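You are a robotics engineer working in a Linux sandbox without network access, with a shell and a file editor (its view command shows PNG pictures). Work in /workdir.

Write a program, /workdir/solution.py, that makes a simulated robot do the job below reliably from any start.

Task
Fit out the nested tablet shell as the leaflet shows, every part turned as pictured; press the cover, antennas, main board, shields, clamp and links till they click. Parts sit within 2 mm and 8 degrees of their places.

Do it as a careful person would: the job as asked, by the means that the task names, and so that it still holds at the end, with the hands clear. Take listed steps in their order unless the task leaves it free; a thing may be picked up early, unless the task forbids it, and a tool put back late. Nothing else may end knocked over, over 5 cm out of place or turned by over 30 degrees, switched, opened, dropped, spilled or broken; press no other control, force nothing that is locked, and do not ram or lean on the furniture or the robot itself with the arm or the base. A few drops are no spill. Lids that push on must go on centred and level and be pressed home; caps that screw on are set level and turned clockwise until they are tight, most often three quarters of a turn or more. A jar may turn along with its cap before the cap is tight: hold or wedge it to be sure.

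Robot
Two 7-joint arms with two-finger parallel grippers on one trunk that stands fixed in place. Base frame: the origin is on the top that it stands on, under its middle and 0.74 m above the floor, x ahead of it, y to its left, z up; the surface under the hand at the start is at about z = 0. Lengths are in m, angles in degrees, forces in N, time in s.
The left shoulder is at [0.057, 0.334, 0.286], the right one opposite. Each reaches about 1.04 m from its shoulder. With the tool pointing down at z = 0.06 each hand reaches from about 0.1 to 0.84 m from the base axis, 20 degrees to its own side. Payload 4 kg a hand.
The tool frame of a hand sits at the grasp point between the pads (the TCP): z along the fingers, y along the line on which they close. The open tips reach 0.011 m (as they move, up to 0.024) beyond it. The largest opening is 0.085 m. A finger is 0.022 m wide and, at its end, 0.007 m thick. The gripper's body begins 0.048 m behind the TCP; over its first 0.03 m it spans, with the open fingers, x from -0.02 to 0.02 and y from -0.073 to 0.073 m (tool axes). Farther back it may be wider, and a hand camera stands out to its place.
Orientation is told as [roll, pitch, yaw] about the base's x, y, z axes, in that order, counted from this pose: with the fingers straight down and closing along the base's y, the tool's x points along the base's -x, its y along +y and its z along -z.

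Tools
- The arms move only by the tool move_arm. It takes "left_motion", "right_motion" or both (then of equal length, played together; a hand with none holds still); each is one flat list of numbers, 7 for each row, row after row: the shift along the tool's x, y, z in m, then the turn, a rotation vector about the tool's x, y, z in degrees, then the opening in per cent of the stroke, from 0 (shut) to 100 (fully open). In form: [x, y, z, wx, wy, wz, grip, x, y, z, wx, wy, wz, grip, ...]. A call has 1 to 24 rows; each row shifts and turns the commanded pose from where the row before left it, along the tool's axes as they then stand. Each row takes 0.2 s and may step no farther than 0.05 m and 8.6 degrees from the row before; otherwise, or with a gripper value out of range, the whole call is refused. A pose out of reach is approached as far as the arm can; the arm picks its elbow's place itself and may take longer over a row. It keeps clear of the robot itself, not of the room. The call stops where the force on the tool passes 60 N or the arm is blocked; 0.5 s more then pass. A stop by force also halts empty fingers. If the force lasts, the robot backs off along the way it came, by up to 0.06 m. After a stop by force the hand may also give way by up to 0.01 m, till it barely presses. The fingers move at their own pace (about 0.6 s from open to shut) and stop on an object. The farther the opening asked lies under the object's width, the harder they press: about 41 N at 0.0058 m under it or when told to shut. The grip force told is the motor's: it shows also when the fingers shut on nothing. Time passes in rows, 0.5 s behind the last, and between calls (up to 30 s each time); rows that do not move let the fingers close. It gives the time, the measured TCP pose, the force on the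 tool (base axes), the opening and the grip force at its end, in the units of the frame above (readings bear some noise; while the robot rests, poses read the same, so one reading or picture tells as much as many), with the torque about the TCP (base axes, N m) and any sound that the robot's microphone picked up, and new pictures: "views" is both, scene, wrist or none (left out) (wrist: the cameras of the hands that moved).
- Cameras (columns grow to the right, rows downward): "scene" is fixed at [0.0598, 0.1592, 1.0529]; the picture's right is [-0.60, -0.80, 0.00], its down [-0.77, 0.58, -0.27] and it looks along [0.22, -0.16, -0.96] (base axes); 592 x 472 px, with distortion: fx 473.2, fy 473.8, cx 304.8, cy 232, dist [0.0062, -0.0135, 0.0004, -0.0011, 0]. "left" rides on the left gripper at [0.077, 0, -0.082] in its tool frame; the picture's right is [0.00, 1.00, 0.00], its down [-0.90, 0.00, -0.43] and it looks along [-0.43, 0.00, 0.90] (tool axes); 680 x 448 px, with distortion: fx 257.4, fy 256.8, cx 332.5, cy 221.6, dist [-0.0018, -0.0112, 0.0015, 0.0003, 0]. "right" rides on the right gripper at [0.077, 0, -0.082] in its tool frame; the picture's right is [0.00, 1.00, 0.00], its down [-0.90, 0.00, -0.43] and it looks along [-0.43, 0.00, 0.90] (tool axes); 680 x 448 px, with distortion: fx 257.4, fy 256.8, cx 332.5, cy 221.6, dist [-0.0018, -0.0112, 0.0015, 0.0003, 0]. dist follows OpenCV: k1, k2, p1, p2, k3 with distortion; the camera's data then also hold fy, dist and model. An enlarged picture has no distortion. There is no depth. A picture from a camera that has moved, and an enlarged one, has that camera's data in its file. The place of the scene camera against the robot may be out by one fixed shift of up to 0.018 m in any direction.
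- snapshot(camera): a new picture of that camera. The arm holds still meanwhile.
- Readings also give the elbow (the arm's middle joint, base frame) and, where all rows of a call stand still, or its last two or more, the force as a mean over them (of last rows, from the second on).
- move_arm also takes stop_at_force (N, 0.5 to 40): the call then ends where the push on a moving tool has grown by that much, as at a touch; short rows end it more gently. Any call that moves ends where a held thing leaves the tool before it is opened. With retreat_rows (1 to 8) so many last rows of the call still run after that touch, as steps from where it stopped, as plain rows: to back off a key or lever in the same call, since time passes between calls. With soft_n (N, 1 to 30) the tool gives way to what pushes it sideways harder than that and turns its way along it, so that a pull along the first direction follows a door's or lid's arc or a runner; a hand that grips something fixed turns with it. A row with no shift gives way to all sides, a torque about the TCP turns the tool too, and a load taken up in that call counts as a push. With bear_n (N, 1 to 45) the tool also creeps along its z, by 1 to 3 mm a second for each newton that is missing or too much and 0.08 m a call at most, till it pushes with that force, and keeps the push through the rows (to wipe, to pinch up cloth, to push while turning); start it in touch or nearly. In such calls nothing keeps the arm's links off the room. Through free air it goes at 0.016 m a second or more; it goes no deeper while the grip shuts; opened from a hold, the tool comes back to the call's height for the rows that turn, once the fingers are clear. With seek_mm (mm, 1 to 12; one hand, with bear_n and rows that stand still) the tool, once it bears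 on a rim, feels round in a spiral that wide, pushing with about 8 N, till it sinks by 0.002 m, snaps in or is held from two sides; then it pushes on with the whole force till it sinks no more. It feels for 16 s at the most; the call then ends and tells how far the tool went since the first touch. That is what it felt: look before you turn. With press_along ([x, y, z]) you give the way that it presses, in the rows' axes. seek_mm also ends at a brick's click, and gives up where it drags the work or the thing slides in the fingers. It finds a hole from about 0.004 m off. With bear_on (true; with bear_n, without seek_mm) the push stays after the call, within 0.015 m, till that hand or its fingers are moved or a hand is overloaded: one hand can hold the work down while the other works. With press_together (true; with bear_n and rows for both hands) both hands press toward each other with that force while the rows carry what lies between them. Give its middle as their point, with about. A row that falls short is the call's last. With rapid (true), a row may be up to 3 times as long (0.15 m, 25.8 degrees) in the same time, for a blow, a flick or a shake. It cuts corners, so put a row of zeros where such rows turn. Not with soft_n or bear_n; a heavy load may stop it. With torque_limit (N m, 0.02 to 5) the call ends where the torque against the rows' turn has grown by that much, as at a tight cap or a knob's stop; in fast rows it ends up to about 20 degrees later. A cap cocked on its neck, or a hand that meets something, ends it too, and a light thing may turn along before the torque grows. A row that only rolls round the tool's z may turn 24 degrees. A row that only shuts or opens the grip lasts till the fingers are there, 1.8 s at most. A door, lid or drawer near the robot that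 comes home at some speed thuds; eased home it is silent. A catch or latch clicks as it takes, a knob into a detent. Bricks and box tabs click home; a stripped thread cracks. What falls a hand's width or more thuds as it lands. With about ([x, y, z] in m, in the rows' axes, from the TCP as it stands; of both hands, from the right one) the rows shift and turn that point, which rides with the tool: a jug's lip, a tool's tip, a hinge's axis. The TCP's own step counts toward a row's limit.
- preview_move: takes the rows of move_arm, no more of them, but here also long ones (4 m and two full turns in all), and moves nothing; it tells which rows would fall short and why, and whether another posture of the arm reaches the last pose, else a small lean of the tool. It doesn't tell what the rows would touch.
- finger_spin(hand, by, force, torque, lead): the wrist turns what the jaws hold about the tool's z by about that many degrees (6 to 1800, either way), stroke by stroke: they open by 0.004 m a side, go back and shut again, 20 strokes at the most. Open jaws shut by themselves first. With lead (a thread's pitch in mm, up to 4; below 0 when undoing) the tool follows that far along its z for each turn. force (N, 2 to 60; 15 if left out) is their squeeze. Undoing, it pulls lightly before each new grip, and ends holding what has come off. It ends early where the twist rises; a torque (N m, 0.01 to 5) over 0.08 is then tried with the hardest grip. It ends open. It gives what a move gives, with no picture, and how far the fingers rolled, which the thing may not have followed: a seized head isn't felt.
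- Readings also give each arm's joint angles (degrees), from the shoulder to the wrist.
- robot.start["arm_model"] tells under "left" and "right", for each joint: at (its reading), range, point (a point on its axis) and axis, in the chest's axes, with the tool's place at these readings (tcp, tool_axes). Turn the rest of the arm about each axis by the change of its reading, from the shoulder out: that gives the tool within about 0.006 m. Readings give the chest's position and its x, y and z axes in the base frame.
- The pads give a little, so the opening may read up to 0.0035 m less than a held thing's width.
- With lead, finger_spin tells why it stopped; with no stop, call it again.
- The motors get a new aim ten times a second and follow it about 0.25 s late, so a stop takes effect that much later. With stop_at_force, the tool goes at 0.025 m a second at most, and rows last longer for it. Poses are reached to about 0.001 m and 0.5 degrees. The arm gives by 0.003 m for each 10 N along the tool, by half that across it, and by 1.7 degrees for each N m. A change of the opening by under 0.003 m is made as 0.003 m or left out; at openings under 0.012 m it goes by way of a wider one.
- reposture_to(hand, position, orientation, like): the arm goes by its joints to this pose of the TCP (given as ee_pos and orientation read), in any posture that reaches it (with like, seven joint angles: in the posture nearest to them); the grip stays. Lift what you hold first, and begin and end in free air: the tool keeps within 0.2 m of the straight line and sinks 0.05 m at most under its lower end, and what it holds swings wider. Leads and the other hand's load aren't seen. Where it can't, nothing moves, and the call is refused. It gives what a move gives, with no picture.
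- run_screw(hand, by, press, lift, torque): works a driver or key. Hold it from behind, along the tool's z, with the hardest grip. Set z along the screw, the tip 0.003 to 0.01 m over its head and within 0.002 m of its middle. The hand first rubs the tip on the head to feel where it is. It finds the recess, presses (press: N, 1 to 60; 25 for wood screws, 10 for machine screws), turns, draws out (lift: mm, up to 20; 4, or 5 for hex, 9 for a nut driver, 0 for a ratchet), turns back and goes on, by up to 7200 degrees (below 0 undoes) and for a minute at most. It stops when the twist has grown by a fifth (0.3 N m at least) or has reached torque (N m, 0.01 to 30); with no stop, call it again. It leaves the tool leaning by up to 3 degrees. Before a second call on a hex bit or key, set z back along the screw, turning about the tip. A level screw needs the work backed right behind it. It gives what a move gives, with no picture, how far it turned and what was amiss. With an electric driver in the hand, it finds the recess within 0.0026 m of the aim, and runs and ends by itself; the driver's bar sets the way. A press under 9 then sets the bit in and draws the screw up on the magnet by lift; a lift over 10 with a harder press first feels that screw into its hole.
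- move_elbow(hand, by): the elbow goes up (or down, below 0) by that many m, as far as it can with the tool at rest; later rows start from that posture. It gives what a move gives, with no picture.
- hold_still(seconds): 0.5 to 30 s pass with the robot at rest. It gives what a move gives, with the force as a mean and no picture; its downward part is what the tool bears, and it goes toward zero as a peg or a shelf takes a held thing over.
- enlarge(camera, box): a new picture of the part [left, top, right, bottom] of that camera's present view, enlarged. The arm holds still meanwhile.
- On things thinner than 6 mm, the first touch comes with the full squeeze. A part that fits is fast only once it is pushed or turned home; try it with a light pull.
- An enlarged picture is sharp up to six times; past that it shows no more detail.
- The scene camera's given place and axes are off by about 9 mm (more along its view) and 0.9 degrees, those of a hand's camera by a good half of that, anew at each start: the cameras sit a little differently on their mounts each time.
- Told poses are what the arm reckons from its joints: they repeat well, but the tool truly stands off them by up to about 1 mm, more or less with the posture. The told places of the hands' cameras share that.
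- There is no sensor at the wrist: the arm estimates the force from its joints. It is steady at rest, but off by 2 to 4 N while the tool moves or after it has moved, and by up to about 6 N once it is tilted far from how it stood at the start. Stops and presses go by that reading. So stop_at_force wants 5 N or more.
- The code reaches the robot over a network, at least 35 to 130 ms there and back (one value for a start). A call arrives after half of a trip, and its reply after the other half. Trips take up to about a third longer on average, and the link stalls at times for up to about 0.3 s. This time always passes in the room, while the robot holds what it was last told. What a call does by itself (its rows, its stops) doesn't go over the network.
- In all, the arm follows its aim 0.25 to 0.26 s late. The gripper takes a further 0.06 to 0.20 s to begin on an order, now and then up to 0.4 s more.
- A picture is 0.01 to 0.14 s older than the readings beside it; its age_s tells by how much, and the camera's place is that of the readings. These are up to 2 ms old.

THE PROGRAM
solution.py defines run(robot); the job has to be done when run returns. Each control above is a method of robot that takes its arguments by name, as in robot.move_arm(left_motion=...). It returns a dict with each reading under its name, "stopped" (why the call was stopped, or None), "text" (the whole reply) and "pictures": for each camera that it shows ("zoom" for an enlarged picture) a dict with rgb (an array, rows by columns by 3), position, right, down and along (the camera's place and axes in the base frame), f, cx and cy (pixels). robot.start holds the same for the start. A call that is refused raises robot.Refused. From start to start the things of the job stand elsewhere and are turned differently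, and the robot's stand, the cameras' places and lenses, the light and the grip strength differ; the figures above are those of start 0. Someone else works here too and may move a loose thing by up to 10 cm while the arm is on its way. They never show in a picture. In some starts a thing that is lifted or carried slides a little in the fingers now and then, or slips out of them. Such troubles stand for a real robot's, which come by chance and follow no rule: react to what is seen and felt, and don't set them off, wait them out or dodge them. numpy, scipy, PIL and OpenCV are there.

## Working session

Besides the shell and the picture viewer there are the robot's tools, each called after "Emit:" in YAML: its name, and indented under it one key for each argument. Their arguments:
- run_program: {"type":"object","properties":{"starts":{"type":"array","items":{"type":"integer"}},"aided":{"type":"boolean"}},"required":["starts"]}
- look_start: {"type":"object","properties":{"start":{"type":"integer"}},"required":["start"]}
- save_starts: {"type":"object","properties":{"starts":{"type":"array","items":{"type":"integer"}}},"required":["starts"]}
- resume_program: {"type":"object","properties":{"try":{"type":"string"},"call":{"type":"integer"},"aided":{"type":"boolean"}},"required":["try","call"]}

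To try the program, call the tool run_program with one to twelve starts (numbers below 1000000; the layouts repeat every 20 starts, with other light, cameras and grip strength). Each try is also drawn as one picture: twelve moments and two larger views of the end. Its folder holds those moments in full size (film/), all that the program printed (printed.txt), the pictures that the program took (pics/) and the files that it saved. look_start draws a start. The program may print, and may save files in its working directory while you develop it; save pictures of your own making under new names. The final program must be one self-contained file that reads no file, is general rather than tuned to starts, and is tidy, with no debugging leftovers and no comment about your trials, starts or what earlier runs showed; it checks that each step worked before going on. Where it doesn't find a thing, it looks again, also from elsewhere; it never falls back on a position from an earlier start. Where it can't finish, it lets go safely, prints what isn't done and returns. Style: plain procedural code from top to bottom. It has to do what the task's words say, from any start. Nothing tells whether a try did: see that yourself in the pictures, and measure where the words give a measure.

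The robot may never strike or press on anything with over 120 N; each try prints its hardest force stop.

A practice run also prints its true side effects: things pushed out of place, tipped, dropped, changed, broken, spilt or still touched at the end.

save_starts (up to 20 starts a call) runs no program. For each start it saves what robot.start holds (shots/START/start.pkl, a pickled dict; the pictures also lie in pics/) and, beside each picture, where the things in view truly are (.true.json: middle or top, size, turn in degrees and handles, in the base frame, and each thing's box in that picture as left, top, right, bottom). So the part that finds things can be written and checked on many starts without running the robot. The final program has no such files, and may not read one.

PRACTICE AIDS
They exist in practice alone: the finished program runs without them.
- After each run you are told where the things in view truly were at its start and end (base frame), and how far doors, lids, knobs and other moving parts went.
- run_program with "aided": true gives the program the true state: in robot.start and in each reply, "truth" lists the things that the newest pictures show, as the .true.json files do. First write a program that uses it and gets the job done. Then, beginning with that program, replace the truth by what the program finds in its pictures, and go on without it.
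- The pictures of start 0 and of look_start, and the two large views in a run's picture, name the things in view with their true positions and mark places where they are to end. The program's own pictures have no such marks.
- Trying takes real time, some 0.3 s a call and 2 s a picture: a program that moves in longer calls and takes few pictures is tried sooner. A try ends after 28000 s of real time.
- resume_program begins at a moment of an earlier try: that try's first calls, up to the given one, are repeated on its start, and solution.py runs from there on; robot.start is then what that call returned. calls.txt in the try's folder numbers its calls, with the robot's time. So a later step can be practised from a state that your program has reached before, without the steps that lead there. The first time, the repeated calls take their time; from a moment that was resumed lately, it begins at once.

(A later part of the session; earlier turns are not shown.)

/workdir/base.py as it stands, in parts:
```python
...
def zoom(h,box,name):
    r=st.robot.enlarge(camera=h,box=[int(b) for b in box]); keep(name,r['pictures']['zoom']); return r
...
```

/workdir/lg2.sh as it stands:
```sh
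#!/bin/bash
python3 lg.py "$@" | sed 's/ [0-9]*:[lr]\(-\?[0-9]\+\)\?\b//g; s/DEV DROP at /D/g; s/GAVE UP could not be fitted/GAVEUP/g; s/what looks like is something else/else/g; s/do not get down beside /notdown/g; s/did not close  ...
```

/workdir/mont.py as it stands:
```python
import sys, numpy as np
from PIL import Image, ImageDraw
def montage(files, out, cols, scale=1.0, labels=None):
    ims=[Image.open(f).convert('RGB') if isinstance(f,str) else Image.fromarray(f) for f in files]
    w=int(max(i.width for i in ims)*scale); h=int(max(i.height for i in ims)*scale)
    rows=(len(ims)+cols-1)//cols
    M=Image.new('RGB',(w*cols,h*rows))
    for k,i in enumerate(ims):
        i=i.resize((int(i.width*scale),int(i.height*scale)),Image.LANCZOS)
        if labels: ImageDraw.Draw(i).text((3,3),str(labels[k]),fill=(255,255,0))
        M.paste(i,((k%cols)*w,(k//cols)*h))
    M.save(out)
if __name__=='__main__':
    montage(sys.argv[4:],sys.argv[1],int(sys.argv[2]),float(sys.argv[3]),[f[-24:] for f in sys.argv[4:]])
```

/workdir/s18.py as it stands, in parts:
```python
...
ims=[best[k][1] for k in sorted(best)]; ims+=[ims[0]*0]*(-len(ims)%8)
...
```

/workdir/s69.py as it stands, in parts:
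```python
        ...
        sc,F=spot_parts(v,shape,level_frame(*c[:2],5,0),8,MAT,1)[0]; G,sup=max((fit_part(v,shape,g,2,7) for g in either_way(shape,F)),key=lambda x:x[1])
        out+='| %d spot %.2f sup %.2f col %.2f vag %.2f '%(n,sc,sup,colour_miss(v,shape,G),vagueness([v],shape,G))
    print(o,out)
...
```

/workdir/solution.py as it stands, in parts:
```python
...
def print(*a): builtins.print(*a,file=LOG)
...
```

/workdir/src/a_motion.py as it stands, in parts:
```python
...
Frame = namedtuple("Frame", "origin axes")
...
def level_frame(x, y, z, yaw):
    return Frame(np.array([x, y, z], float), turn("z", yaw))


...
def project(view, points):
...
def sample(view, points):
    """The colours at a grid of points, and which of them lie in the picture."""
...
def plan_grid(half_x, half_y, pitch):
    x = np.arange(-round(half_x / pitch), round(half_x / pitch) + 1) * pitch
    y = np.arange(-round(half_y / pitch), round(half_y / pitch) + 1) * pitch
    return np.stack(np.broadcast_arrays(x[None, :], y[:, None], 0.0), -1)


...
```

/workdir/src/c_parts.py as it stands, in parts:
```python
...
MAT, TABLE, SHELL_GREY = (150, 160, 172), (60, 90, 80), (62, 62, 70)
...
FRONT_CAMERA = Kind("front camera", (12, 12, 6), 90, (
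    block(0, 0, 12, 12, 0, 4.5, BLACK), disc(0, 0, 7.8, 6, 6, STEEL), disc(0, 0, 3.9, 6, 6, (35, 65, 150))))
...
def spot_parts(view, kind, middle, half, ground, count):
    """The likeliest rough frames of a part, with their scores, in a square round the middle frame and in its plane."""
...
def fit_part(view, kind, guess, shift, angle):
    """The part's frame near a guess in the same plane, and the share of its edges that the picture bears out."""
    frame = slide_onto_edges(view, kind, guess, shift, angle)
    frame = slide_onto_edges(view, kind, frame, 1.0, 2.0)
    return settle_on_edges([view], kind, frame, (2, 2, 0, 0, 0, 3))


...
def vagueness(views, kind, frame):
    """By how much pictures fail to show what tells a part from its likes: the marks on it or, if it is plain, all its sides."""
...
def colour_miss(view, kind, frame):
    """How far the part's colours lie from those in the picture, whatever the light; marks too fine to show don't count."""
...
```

```bash
cd /workdir; W=600 ./lg2.sh 066; grep -h "TURN\|stood\|PREFLIP\|SIDE\|DOWN\|TRUTH\|=====\|DEV DROP" runs/066_*/log.txt | cut -c1-170
```

```text
## 066_start311 cannot 1 elbow 3 
 4: l <REST [ 19 -31 0] 135> <TURN> l66.0 <PREFLIPPED> <TURN> l66.0 l ok
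 14: r10 <D0.49> r <D0.82> r <D0.47> r <D0.62> r ok <END real 597s>
## 066_start323 cannot 10 elbow 5 
 4: r-15 <REST [ 19 -31 0] 15> <TURN> r66.0 [139 r SLIP] <GAVE UP noclose>
 14: r <D0.33> r <D0.10> l <REST [ 19 -31 0] 15> <D0.03> l <REST [ 19 -31 0] 15> <D0.64> l <REST [ 19 -31 0] 15> <TURN> r66.0 <DRAG [-8 -2] -1> <TURN> r66.0 l ok <RECHECK 4> <notthere> l ok <END real 744s>
## 066_start324 cannot 6 elbow 8 
 4: r <REST [ 19 -31 0] 135> <TURN> l66.0 <PREFLIPPED> <TURN> l66.0 l ok
 14: l <D0.61> r <D0.87> r <REST [ 19 -31 0] 135> <D0.08> r <REST [ 19 -31 0] 135> <D0.78> r <REST [ 19 -31 0] 135> <TURN> l66.0 <DRAG [ 6 -5] -0> <TURN> l66.0 l ok <END real 672s>
## 066_start330 cannot 16 elbow 5 
 4: l <REST [ 19 -31 0] -30> <TURN> l66.0 <PREFLIPPED> <TURN> l66.0 l ok
 14: l <D0.07> l <is no longer there> l <REST [19 31 0] -135> <D0.06> l <REST [19 31 0] -135> <D0.46> l-10 <REST [ 19 -31 0] -30> <D0.47> r <REST [ 19 -31 0] -30> <TURN> l66.0 <DRAG [-7 5] 0> <TURN> l66.0 l ok <END real 851s>
===== 4 motor
  TURN
   stood#4 [(array([-9. , -2.9,  2.5]), 180)]
  PREFLIPPED
   exam#5 l sup 0.88/36 DOWN [ 22.3 -30.4] z 13.5 yaw 90 tilt 0.0 moved 10.1 | true [0.5 0.4 0. ] tilt 180 yaw 34.0
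  TURN
   stood#7 [(array([1. , 1.3, 6.5]), 90)]
   TRUTH vibration motor [ 47.82 -61.94] -137.0 tilt 0 [0.014, 0.019]
===== 14 ribbon clamp
DEV DROP at 0.49; trying again
DEV DROP at 0.82; trying again
DEV DROP at 0.47; trying again
DEV DROP at 0.62; trying again
   TRUTH ribbon clamp [-36.99   0.33] -90.0 tilt 0 [0.014, 0.02]
===== 4 motor
  TURN
   TRUTH vibration motor [  3.1  -32.98] -8.0 tilt 0 [0.014, 0.019]
===== 14 ribbon clamp
DEV DROP at 0.33; trying again
DEV DROP at 0.10; trying again
   exam#8 r sup 0.92/136 DOWN [-235.5  -41.8] z 15.1 yaw -127 tilt 21.8 moved 1.1 | true [ 0.1 -0.4  1.1] tilt 173 yaw -36.0
DEV DROP at 0.03; trying again
   exam#11 l sup 0.83/139 DOWN [-233.2  -52.3] z 15.8 yaw -157 tilt 21.3 moved 0.8 | true [-0.2  0.3  0.4] tilt 163 yaw -68.0
DEV DROP at 0.64; trying again
   exam#13 l sup 0.85/33 DOWN [-70.3 -27.7] z 13.5 yaw 149 tilt 0.0 moved 1.0 | true [0.6 0.6 0.5] tilt 180 yaw -121.0
  TURN
   stood#17 [(array([ 1.1, -0.5,  5.5]), 90)]
   exam#18 l sup 0.96/63 SIDE [ 27.  -28.8] z 13.5 yaw 16 tilt 0.0 moved 0.9 | true [-0.1 -0.1  0.5] tilt 90 yaw -77.0
  TURN
   stood#20 [(array([0.8, 0.2, 3.5]), 0)]
   TRUTH ribbon clamp [-36.98  -0.07] 90.0 tilt 0 [0.014, 0.02]
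   TRUTH vibration motor [ 48.17 -61.87] -7.0 tilt 0 [0.014, 0.019]
===== 4 motor
  TURN
   stood#4 [(array([-9.4, -1.7,  2.5]), 180)]
  PREFLIPPED
   exam#5 l sup 0.91/32 DOWN [ 21.5 -31. ] z 13.5 yaw 90 tilt 0.0 moved 9.7 | true [0.  0.1 0. ] tilt 180 yaw 55.0
  TURN
   stood#7 [(array([-9. , -1.4,  2.5]), 0)]
   TRUTH vibration motor [ 48.46 -61.89] -135.0 tilt 0 [0.014, 0.019]
===== 14 ribbon clamp
DEV DROP at 0.61; trying again
DEV DROP at 0.87; trying again
   exam#16 r sup 0.85/31 DOWN [-73.8   9.8] z 13.5 yaw 138 tilt 0.0 moved 0.3 | true [0.2 0.1 0.5] tilt 180 yaw 48.0
DEV DROP at 0.08; trying again
   exam#18 r sup 0.86/31 DOWN [-75.4  12.4] z 14.0 yaw 164 tilt 3.2 moved 0.3 | true [-0.4 -0.6 -0. ] tilt 180 yaw 74.0
DEV DROP at 0.78; trying again
   exam#20 r sup 0.91/31 DOWN [ -1.6 -11.1] z 13.5 yaw 164 tilt 0.0 moved 0.3 | true [ 0.1 -0.7  0.5] tilt 180 yaw 74.0
  TURN
   stood#24 [(array([ 0.5, -0.2,  5.5]), 90)]
   exam#25 l sup 0.97/83 SIDE [ 13.3 -25.7] z 13.5 yaw 135 tilt 0.0 moved 0.3 | true [ 0.6 -0.   0.5] tilt 90 yaw 47.0
  TURN
   stood#27 [(array([-3.6,  0.5,  3.5]), 0)]
   TRUTH ribbon clamp [-36.79  -0.24] -90.0 tilt 0 [0.014, 0.02]
===== 4 motor
  TURN
   stood#4 [(array([ 0.7, -2.2,  6.5]), 90)]
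  PREFLIPPED
   exam#5 l sup 0.94/31 DOWN [ 20.5 -35.9] z 13.5 yaw -30 tilt 0.0 moved 5.3 | true [0.8 0.3 0. ] tilt 180 yaw 46.0
  TURN
   stood#7 [(array([-8. , -0.3,  2.5]), 0)]
   TRUTH vibration motor [ 47.03 -62.25] -104.0 tilt 0 [0.014, 0.019]
===== 14 ribbon clamp
DEV DROP at 0.07; trying again
   exam#14 l sup 0.96/130 SIDE [-326.4  -60.7] z 5.0 yaw -142 tilt 0.0 moved 0.3 | true [-0.7  0.5  0. ] tilt 90 yaw 122.0
   exam#16 l sup 0.96/110 SIDE [-303.1  -79.9] z 5.0 yaw -139 tilt 0.0 moved 1.1 | true [-0.6  0.   0. ] tilt 90 yaw 127.0
DEV DROP at 0.06; trying again
   exam#18 l sup 0.96/120 SIDE [-302.5  -87.4] z 5.0 yaw -131 tilt 0.0 moved 0.1 | true [-0.1  0.6  0. ] tilt 90 yaw 140.0
DEV DROP at 0.46; trying again
   exam#20 l sup 0.95/31 DOWN [-164.9  -38.6] z 5.0 yaw -123 tilt 0.0 moved 0.9 | true [-0.6 -0.   0. ] tilt 180 yaw 147.0
DEV DROP at 0.47; trying again
   exam#22 r sup 0.95/31 DOWN [-77.7 -37.3] z 13.5 yaw -172 tilt 0.0 moved 0.5 | true [0.1 0.2 0.5] tilt 180 yaw 98.0
  TURN
   stood#26 [(array([ 0.3, -1.4,  5.5]), 90)]
   exam#27 l sup 0.97/126 SIDE [ 25.9 -36.2] z 13.5 yaw -30 tilt 0.0 moved 1.4 | true [0.  0.8 0.5] tilt 90 yaw 60.0
  TURN
   stood#29 [(array([0.6, 0.7, 3.5]), 0)]
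   TRUTH ribbon clamp [-37.66   0.18] -90.0 tilt 0 [0.014, 0.02]
```

```bash
cd /workdir && cp -r src a_bak_src_066 && cat src/*.py > solution.py && cat > sheet.py <<'E'
import glob,re,sys,numpy as np
from PIL import Image,ImageDraw
num=lambda f:int(re.findall(r'(\d+)_zoom',f)[0])
fs=sorted(glob.glob('runs/%s/pics/*zoom.png'%sys.argv[1]),key=num)
fs=[f for f in fs if int(sys.argv[2])<=num(f)<=int(sys.argv[3])]
print(len(fs))
W=220;H=150;cols=8
M=Image.new('RGB',(W*cols,H*((len(fs)+cols-1)//cols)))
for k,f in enumerate(fs):
    i=Image.open(f).convert('RGB'); i.thumbnail((W,H)); ImageDraw.Draw(i).text((2,2),str(num(f)),fill=(255,0,255)); M.paste(i,((k%cols)*W,(k//cols)*H))
M.save('v/a.jpg',quality=90)
E
python3 sheet.py 065_start401 480 860; ls runs/065_start400/film
```

```text
73
00_0s.png
01_41s.png
02_90s.png
03_135s.png
04_220s.png
05_339s.png
06_465s.png
07_711s.png
08_831s.png
09_970s.png
10_1195s.png
11_1375s.png
```

View /workdir/v/a.jpg

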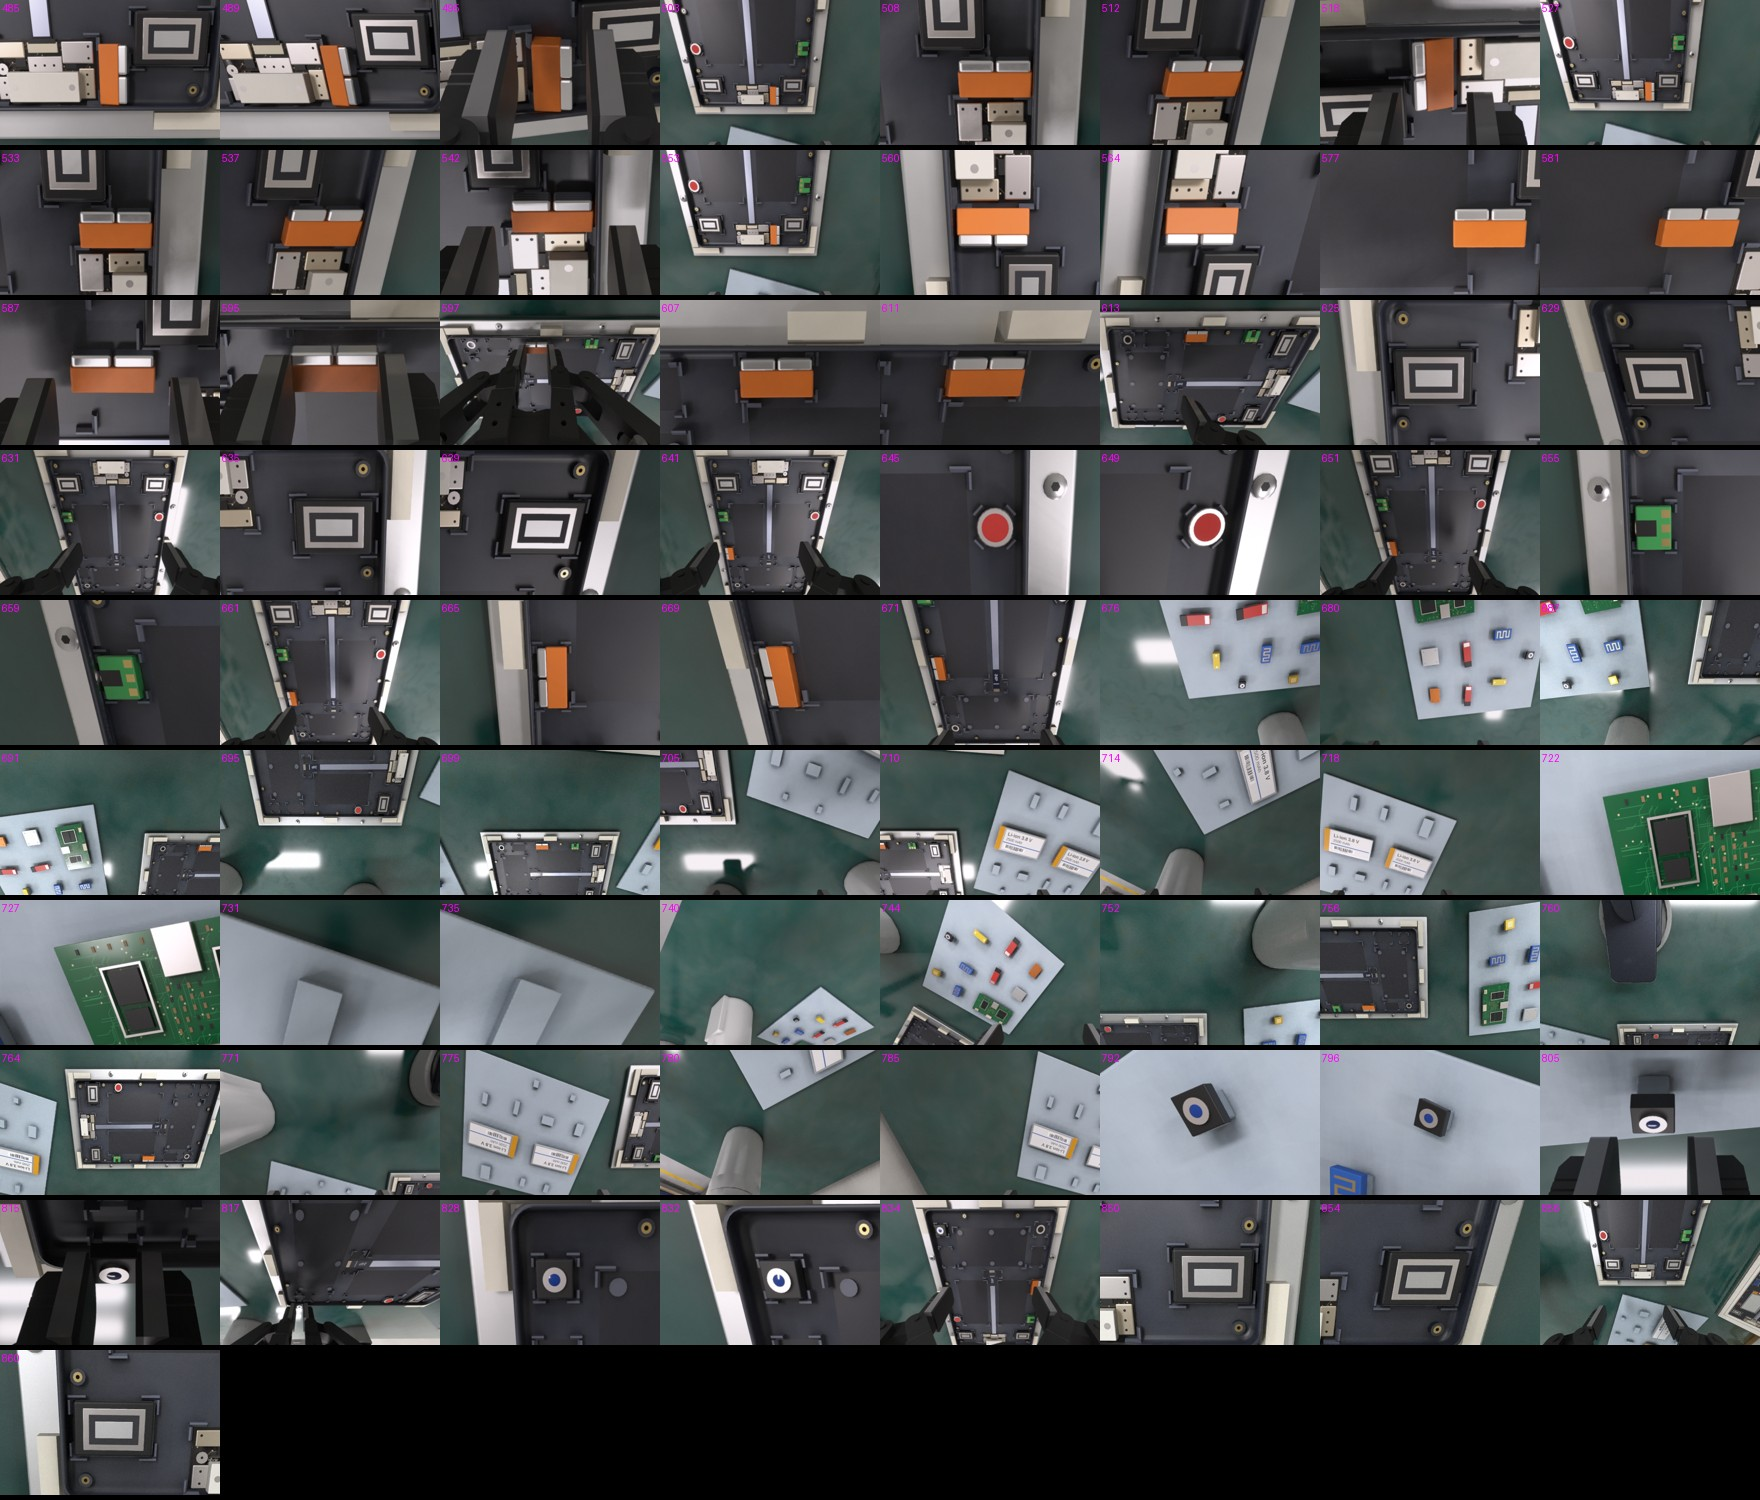

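```bash
cd /workdir && cat ld.py; cat src/b_shell.py; cat runs/065_start401/pics/676_zoom.json; ls -v runs/065_start401/pics/*zoom.png | head -30 | xargs -n1 basename | tr '\n' ' '
```

```text
import glob,pickle,sys,time
for f in sorted(glob.glob('src/*.py')): exec(open(f).read())
np.set_printoptions(precision=2,suppress=True,linewidth=200)
KINDS={s.kind.name:s.kind for s in SEATS}
def unplain(o):
    if isinstance(o,tuple) and len(o)==2 and isinstance(o[0],str) and o[0][0]=='#':
        return Frame(*o[1]) if o[0]=='#F' else Pose(*o[1]) if o[0]=='#P' else SimpleNamespace(**{k:unplain(v) for k,v in o[1].items()})
    return o
def fits(run): return [(n,unplain(v),g,F,s) for n,v,g,F,s in pickle.load(open(glob.glob('runs/%s*/fits.pkl'%run)[0],'rb'))]
def overlay(v,kind,F,col=(255,0,255)):
    im=v.image.copy()
    p,n,d=edges_of(kind); eye=inward(F,v.camera.origin)
    p=p-np.outer(d*(np.sum((eye-p)*n,-1)>0),UP)
    for q in project(v,outward(F,p)): cv2.circle(im,(int(round(q[0]*8)),int(round(q[1]*8))),8,col,-1,cv2.LINE_AA,3)
    return im
def load_job(name):
    d=pickle.load(open('runs/'+name,'rb')); hands=[unplain(h) for h in d['hands']]
    return SimpleNamespace(hands=hands,fitted=[SEATS[n] for n in d['fitted']],failed=[],mats=[Frame(*m) for m in d.get('mats',[])],stands={SEATS[n]:Frame(*f) for n,f in d.get('stands',{}).items()})

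# ---------------------------------------------------------------- the shell

FLOOR = 13.5
BOSSES = np.array([(-22, -67), (12, -67), (72, -66), (110, -64), (-111, -30), (-111, 30),
                   (20, 67), (72, 66), (110, 64)], float)
BOSSES = np.column_stack([BOSSES, np.full(len(BOSSES), 2.75)])


def spot_rectangle(grey, grid, half, bands, step):
    """Where a rectangle fits a plan picture best, and how well; 'bands' tells how bright it is up to how far out."""
    reach = np.hypot(*half) + max(bands)
    points = plan_grid(reach, reach, np.linalg.norm(grid[0, 1] - grid[0, 0]))
    best = (0.0, None)
    for yaw in np.arange(-180, 0, step):
        band = np.digitize((np.abs(points @ turn("z", yaw))[..., :2] - half).max(-1), list(bands))
        pattern = np.float32([*bands.values(), 0])[band]
        fit = cv2.matchTemplate(np.float32(grey), pattern, cv2.TM_CCOEFF_NORMED, mask=np.float32(band < len(bands)))
        fit[~np.isfinite(fit) | (fit > 1)] = 0
        row, column = np.add(np.unravel_index(fit.argmax(), fit.shape), len(points) // 2)
        if fit.max() > best[0]:
            best = (fit.max(), level_frame(*grid[row, column], yaw))
    return best


def spot_nest(view):
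    """The rough frame of the nest, a light rim round a dark shell, up to half a turn."""
    grid = plan_grid(350, 650, 2.0) + [*view.camera.origin[:2], FLOOR]
    colours, inside = sample(view, grid)
    grey = np.where(inside, colours.min(-1), np.median(colours[inside]))
    fit, nest = spot_rectangle(grey, grid, (118, 73), {0: 0.0, 14: 1.0, 24: 0.1}, 3.0)
    if fit < 0.5:
        raise Trouble("the nest does not show")
    return nest


def peak_offset(before, at, after):
    return 0.5 * (before - after) / np.minimum(before - 2 * at + after, -1e-9)


def find_bosses(view, shell, search):
    """The shell's brass inserts that show in the view: their numbers and the rays to them."""
    pitch, half = 0.15, 18
    radius = np.linalg.norm(plan_grid(half * pitch, half * pitch, pitch), axis=-1)
    ring = cv2.GaussianBlur(((radius > 0.7) & (radius < 1.65)).astype(np.float32), (0, 0), 1.5)
    numbers, rays = [], []
    for number, boss in enumerate(BOSSES):
        grid = outward(shell, boss + plan_grid(search + half * pitch, search + half * pitch, pitch))
        colours, inside = sample(view, grid)
        brass = colours[..., 0] - colours[..., 2] + 0.3 * colours.mean(-1)
        fit = cv2.matchTemplate(brass, ring, cv2.TM_CCOEFF_NORMED)
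        fit *= cv2.erode(inside.astype(np.uint8), np.ones(ring.shape, np.uint8))[half:-half, half:-half]
        row, column = np.unravel_index(fit.argmax(), fit.shape)
        if fit[row, column] > 0.78 and 0 < min(row, column) and max(row, column) < len(fit) - 1:
            fine = [peak_offset(*fit[row, column - 1:column + 2]), peak_offset(*fit[row - 1:row + 2, column]), 0]
            ray = inward(view.camera, grid[row + half, column + half] + shell.axes @ fine * pitch)
            numbers.append(number)
            rays.append(ray[:2] / ray[2])
    return np.array(numbers, int), np.reshape(rays, (-1, 2))


def boss_misses(camera, shell, numbers, rays):
    """How far, in mm across the line of sight, the inserts lie from the rays to them."""
    seen = inward(camera, outward(shell, BOSSES[numbers]))
    return seen[:, :2] - rays * seen[:, 2:]


def adjust_camera(hand, sightings):
    """Fits the camera's true seat on the hand and the shell's frame to all sightings of the inserts."""
    def unpack(values):
        mount_error = Frame(values[:3], small_turn(values[3:6]))
        shell = level_frame(*(hand.shell.origin + [*values[6:8], 0]), yaw_of(hand.shell) + values[8])
        return mount_error, shell, values[9:].reshape(-1, 6)

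    def misses(values):
        mount_error, shell, arm_errors = unpack(values)
        found = []
        for (told, numbers, rays), error in zip(sightings, arm_errors):
            camera = compose(told, mount_error)
            camera = Frame(camera.origin + error[:3], small_turn(error[3:]) @ camera.axes)
            found.append(boss_misses(camera, shell, numbers, rays).ravel() / 0.05)
        priors = [values[:3] / 6, values[3:6] / 0.6, (arm_errors / [0.3, 0.3, 0.2, 0.06, 0.06, 0.03]).ravel()]
        return np.concatenate(found + priors)

    solution = least_squares(misses, np.zeros(9 + 6 * len(sightings)), loss="soft_l1", f_scale=2.0)
    hand.mount_error, hand.shell, _ = unpack(solution.x)
    return 0.05 * np.median(np.abs(solution.fun[:sum(rays.size for _, _, rays in sightings)]))


def calibrate(hand, shell):
    """Looks at the shell from several sides, to learn where it and this hand's camera truly are."""
    hand.shell, sightings = shell, []
    for angle, height in ((0, 170), (45, 220), (90, 210), (135, 220), (180, 170), (225, 220), (270, 210), (315, 220)):
        if len(sightings) == 5:
            break
        try:
            yaw = yaw_of(shell) % 180 - 90 + hand.side * angle
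            go_to_look(hand, viewpoints(hand, hand.shell.origin, yaw, height, turns=[0]))
        except OutOfSight:
            continue
        view = close_view(hand, outward(hand.shell, corners(130, 85)))
        options = [hand.shell]
        if not sightings:
            options.append(compose(hand.shell, level_frame(0, 0, 0, 180)))
        results = [find_bosses(view, option, 13.0) for option in options]
        best = int(np.argmax([len(numbers) for numbers, _ in results]))
        if len(results[best][0]) >= (4 if sightings else 6):
            hand.shell = options[best]
            sightings.append((view.told, *results[best]))
            miss = adjust_camera(hand, sightings)
    if len(sightings) < 3 or miss > 0.15:
        raise Trouble(f"the {hand.name} camera does not see the shell well enough")


def feel_floor(hand):
    """Touches the shell's floor with the shut fingers, which tells their true height."""
    for spot in ((19, 31, 0), (19, -31, 0), (-73, 0, 0)):
        for angle in (90, 180):
            above = Pose(outward(hand.shell, spot) + UP * (TIP_REACH[0] + 4), yaw_of(hand.shell) + angle * hand.side)
            if can_follow(hand, [above]):
                hand.opening = 0.0
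                travel(hand, above, 90.0)
                move(hand, raised(above, -6.5), step=1.5)
                hand.tip_error = hand.tool.origin[2] + 0.1 - FLOOR - TIP_REACH[0]
                move(hand, raised(above, 30))
                if abs(hand.tip_error) > 1.8:
                    raise Trouble("the shell's floor is not where the camera sees it")
                return
    raise Trouble(f"the {hand.name} hand does not reach the shell")


def find_shell(hands):
    """Looks down from several places until the nest shows, and fits both arms to the shell in it."""
    for x, y in ((400, 100), (400, -100), (400, 300), (400, -300), (460, 150), (360, -100)):
        hand = hands[0] if y > 0 else hands[1]
        pose = Pose(np.array([x, y, 340.0]), 0.0, 15.0)
        pose = pose._replace(yaw=hand.side * max(0, hand.side * bearing(hand, pose) + 35))
        try:
            take_turn(hand, hands)
            if not can_follow(hand, [pose]):
                continue
            travel(hand, pose, 250.0)
            shell = spot_nest(wide_view(hand))
            for each in sorted(hands, key=lambda each: each.parked):
                take_turn(each, hands)
                calibrate(each, shell)
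                feel_floor(each)
                shell = each.shell
            return
        except Trouble as trouble:
            print(f"{trouble}; looking from elsewhere")
            for each in hands:
                each.shell = None
    raise Trouble("the shell is nowhere to be seen")
{"position": [0.3608, 0.4802, 0.2716], "right": [0.0047, -1.0, 0.002], "down": [-0.6407, -0.0016, 0.7679], "along": [-0.7678, -0.005, -0.6407], "f": 556.8, "cx": 357.0, "cy": 430.9, "age_s": 0.032}023_zoom.png 028_zoom.png 032_zoom.png 037_zoom.png 042_zoom.png 058_zoom.png 063_zoom.png 067_zoom.png 072_zoom.png 076_zoom.png 087_zoom.png 096_zoom.png 101_zoom.png 110_zoom.png 119_zoom.png 125_zoom.png 129_zoom.png 133_zoom.png 143_zoom.png 147_zoom.png 152_zoom.png 161_zoom.png 164_zoom.png 174_zoom.png 178_zoom.png 181_zoom.png 197_zoom.png 201_zoom.png 207_zoom.png 215_zoom.png 
```

```bash
cd /workdir && cat src/a_motion.py | sed -n 1,448p | grep -n "def " ; sed -n '/^def wide_view/,/^def sample/p;/^def make_view/,/^def /p' src/a_motion.py | head -90; python3 mont.py v/a.jpg 3 0.8 runs/065_start401/pics/{096,101,110,119,676,680,686,691,744}_zoom.png
```

```text
59:def turn(axis, degrees):
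63:def small_turn(vector):
67:def wrap(degrees, period=360.0):
71:def leg(hypotenuse, other_leg):
75:def level_frame(x, y, z, yaw):
79:def yaw_of(frame):
83:def tilt_of(frame):
87:def outward(frame, points):
91:def inward(frame, points):
95:def compose(outer, inner):
99:def relative(outer, frame):
103:def at_level(frame, level):
107:def levelled(frame):
111:def nudged(frame, change):
115:def corners(half_x, half_y, z=0.0):
119:def lowest_level(frame, size):
125:def tool_frame(pose):
129:def pose_of(tool):
133:def raised(pose, by):
137:def at_height(pose, z):
141:def make_hand(robot, name):
158:def take_reading(hand, reply):
168:def tip_reach(hand, gap):
172:def wrist_from_shoulder(hand, pose):
176:def bearing(hand, pose):
181:def unwound(hand, pose):
187:def clear_of_room(hand, pose):
195:def clear_of_other_arm(hand, pose):
202:def out_of_range(hand, pose):
214:def within_reach(hand, pose):
219:def path(hand, start, goal, step, angle):
235:def rows_along(start, frames, opening):
244:def send(hand, frames, **options):
259:def trust_reading(hand, share):
266:def move(hand, goal, step=35.0, **options):
274:def go(hand, goal, step=35.0, across=5.0, upward=5.0):
287:def stages(hand, goal, height):
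294:def travel(hand, goal, height=CLEAR_HEIGHT):
299:def set_opening(hand, opening):
304:def can_follow(hand, poses):
306:    def frames_through(poses, coarseness):
325:def askew(hand, degrees):
330:def park(hand):
350:def take_turn(hand, hands):
359:def told_camera(picture):
364:def make_view(hand, picture):
373:def project(view, points):
386:def sample(view, points):
395:def plan_grid(half_x, half_y, pitch):
401:def wide_view(hand):
405:def close_view(hand, points):
419:def pose_to_see(point, yaw, lean, height, ahead, aside):
426:def across_body(hand, pose):
431:def viewpoints(hand, point, yaw, height, ahead=7, turns=(0, 45, -45, 90, -90, 135, -135, 180)):
442:def go_to_look(hand, options):
def make_view(hand, picture):
    """A picture with its camera's frame; the camera's place is reckoned from the TCP, on which it rides."""
    axes = told_camera(picture).axes
    told = Frame(hand.tool.origin + axes @ hand.mount.axes.T @ hand.mount.origin, axes)
    return SimpleNamespace(image=picture["rgb"], told=told, camera=compose(told, hand.mount_error), tool=hand.tool,
                           focal=np.array([picture["f"], picture.get("fy", picture["f"])]), dist=picture.get("dist"),
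                           centre=np.array([picture["cx"], picture["cy"]]) - 0.5)


def project(view, points):
def wide_view(hand):
    return make_view(hand, hand.robot.snapshot(camera=hand.name)["pictures"][hand.name])


def close_view(hand, points):
    """An enlarged picture that takes in these points, as far as the camera sees them, once the arm is at rest."""
    take_reading(hand, hand.robot.hold_still(seconds=0.5))
    whole = make_view(hand, hand.lens)
    whole.camera = compose(compose(hand.tool, hand.mount), hand.mount_error)
    pixels = project(whole, points)
    size = np.array(whole.image.shape[1::-1])
    low, high = np.clip(pixels.min(0), 0, size), np.clip(pixels.max(0), 0, size)
    extent = np.maximum(high - low, size / 6)
    low = np.clip((low + high - extent) / 2, 0, size - extent)
    box = [int(value) for value in (*low, *(low + extent))]
    return make_view(hand, hand.robot.enlarge(camera=hand.name, box=box)["pictures"]["zoom"])


def pose_to_see(point, yaw, lean, height, ahead, aside):
    """The pose at which the camera sees the point so many degrees ahead of straight down, and so many aside."""
    sight = turn("z", yaw) @ [np.tan(np.radians(ahead)), np.tan(np.radians(aside)), -1]
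    camera = point - sight * (height - CAMERA_SEAT[2] - point[2])
    return Pose(camera - outward(tool_frame(Pose(ORIGIN.origin, yaw, lean)), CAMERA_SEAT), yaw, lean)


def across_body(hand, pose):
    """By how many degrees the arm reaches farther over to the other side than is easy."""
    return max(-hand.side * bearing(hand, pose) - 65, 0)


def viewpoints(hand, point, yaw, height, ahead=7, turns=(0, 45, -45, 90, -90, 135, -135, 180)):
    """The poses from which the camera sees a point, each with how far it is from the one asked for."""
    options = []
    for turned, higher, (further, aside, lean) in product(turns, (0, 40, 80, 120, 160), OTHER_SIGHTS):
        pose = pose_to_see(point, yaw + turned, lean, height + higher, ahead + further, aside)
        if within_reach(hand, pose):
            degrees = abs(aside) + abs(further) - lean / 2 + across_body(hand, pose)
            options.append((abs(turned) / 90 + higher / 40 + degrees / 11, pose))
    return options


def go_to_look(hand, options):
    """Goes with open fingers to the cheapest of these poses that the arm can get to."""
    for _, pose in sorted(options, key=lambda option: option[0])[:12]:
        if can_follow(hand, [pose]):
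            hand.opening = STROKE
            return travel(hand, pose)
    raise OutOfSight(f"the {hand.name} camera cannot get there")Traceback (most recent call last):
  File "/workdir/mont.py", line 14, in <module>
    montage(sys.argv[4:],sys.argv[1],int(sys.argv[2]),float(sys.argv[3]),[f[-24:] for f in sys.argv[4:]])
    ~~~~~~~^^^^^^^^^^^^^^^^^^^^^^^^^^^^^^^^^^^^^^^^^^^^^^^^^^^^^^^^^^^^^^^^^^^^^^^^^^^^^^^^^^^^^^^^^^^^^^
  File "/workdir/mont.py", line 4, in montage
    ims=[Image.open(f).convert('RGB') if isinstance(f,str) else Image.fromarray(f) for f in files]
         ~~~~~~~~~~^^^
    fp = builtins.open(filename, "rb")
FileNotFoundError: [Errno 2] No such file or directory: 'runs/065_start401/pics/686_zoom.png'
```

View /workdir/v/a.jpg

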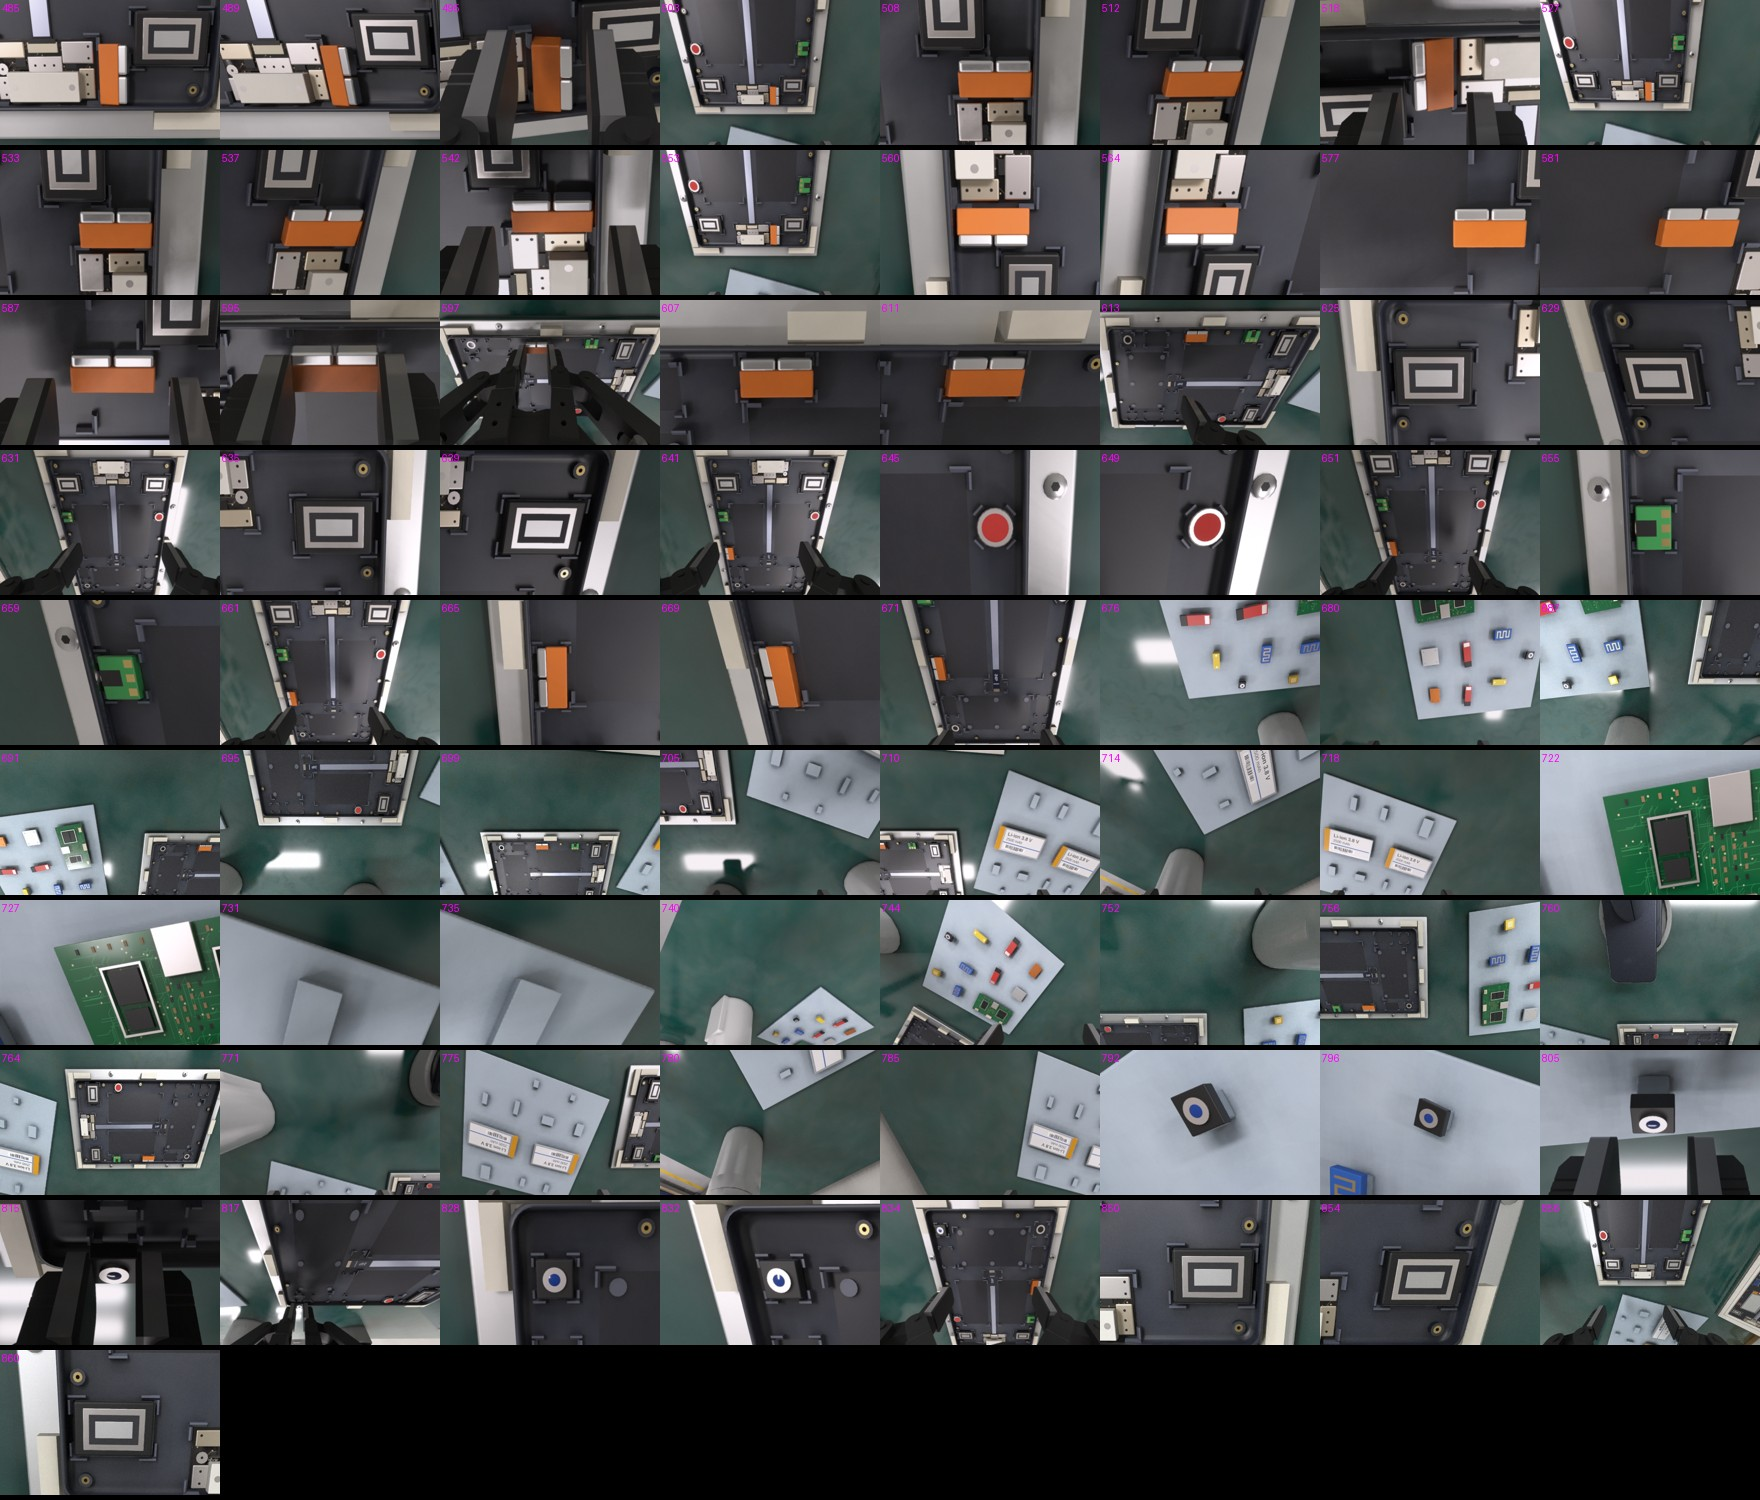

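```bash
cd /workdir && cat > s70.py <<'E'
exec(open('ld.py').read())
import json,re
def load(f):
    j=json.load(open(f.replace('.png','.json')))
    ax=np.array([j['right'],j['down'],j['along']]).T
    cam=Frame(np.array(j['position'])*1000,ax)
    return SimpleNamespace(image=cv2.imread(f)[...,::-1].copy(),told=cam,camera=cam,focal=np.array([j['f']]*2),dist=None,centre=np.array([j['cx'],j['cy']])-0.5,tool=Frame(cam.origin+[0,0,900],np.eye(3)))
if __name__=='__main__':
    num=lambda f:int(re.findall(r'(\d+)_zoom',f)[0])
    fs=sorted(glob.glob('runs/065_start401/pics/*zoom.png'),key=num)
    true=np.array([182,427,13.]); kind=FRONT_CAMERA
    for f in fs:
        if not(90<num(f)<150 or 672<num(f)<790): continue
        v=load(f); q=project(v,true[None])[0]
        if not(0<q[0]<v.image.shape[1] and 0<q[1]<v.image.shape[0]): continue
        sc,fr=spot_parts(v,kind,level_frame(*true,0),20,MAT,1)[0]
        fr2,sup=fit_part(v,kind,fr,2.0,7.0)
        print(num(f),v.image.shape,'f',v.focal[0],'dist %.0f'%np.linalg.norm(v.camera.origin-true),'spot %.2f'%sc,fr.origin-true,'sup %.2f col %.2f vague %.2f'%(sup,colour_miss(v,kind,fr2),vagueness([v],kind,fr2)))
E
python3 s70.py; sed -n 373,394p src/a_motion.py
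```

```text
96 (449, 680, 3) f 553.1 dist 363 spot 0.47 [-4.6 15.4  0. ] sup 0.28 col 0.41 vague 0.00
110 (449, 680, 3) f 415.5 dist 312 spot 0.39 [ 9.8 -4.6  0. ] sup 0.26 col 0.51 vague 0.08
676 (449, 680, 3) f 556.8 dist 319 spot 0.37 [19.4  9.8  0. ] sup 0.25 col 0.46 vague 0.18
680 (449, 680, 3) f 432.4 dist 307 spot 0.32 [12.2 -4.6  0. ] sup 0.65 col 0.34 vague 0.00
687 (449, 680, 3) f 475.0 dist 319 spot 0.38 [ 5.  -8.6  0. ] sup 0.27 col 0.51 vague 0.16
740 (449, 680, 3) f 519.5 dist 431 spot 0.38 [-19.8   9.8   0. ] sup 0.42 col 0.43 vague 0.01
744 (449, 680, 3) f 363.7 dist 320 spot 0.50 [1.  5.8 0. ] sup 0.43 col 0.37 vague 0.00
def project(view, points):
    seen = inward(view.camera, points)
    flat = seen[..., :2] / np.maximum(seen[..., 2:], 1.0)
    if view.dist is not None:
        k1, k2, p1, p2, k3 = view.dist
        x, y = flat[..., 0], flat[..., 1]
        r2 = np.minimum(x * x + y * y, 3.0)
        radial = 1 + r2 * (k1 + r2 * (k2 + r2 * k3))
        flat = np.stack([x * radial + 2 * p1 * x * y + p2 * (r2 + 2 * x * x),
                         y * radial + p1 * (r2 + 2 * y * y) + 2 * p2 * x * y], -1)
    return flat * view.focal + view.centre


def sample(view, points):
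    """The colours at a grid of points, and which of them lie in the picture."""
    pixels = project(view, points).astype(np.float32)
    height, width = view.image.shape[:2]
    inside = np.all((pixels > 1) & (pixels < [width - 2, height - 2]), -1)
    colours = cv2.remap(view.image.astype(np.float32), pixels[..., 0], pixels[..., 1], cv2.INTER_LINEAR)
    return colours, inside
```

```bash
cd /workdir && cat > s71.py <<'E'
__name__='x'
exec(open('s70.py').read())
true=np.array([182,427,19.]); ims=[]
for n in ('096','110','676','680','687','740','744'):
    v=load('runs/065_start401/pics/%s_zoom.png'%n)
    c,_=sample(v,true+plan_grid(30,30,0.25)); ims.append(c.astype(np.uint8))
cv2.imwrite('v/b.jpg',np.hstack(ims)[...,::-1])
E
python3 s71.py
```

```text
(no output)
```

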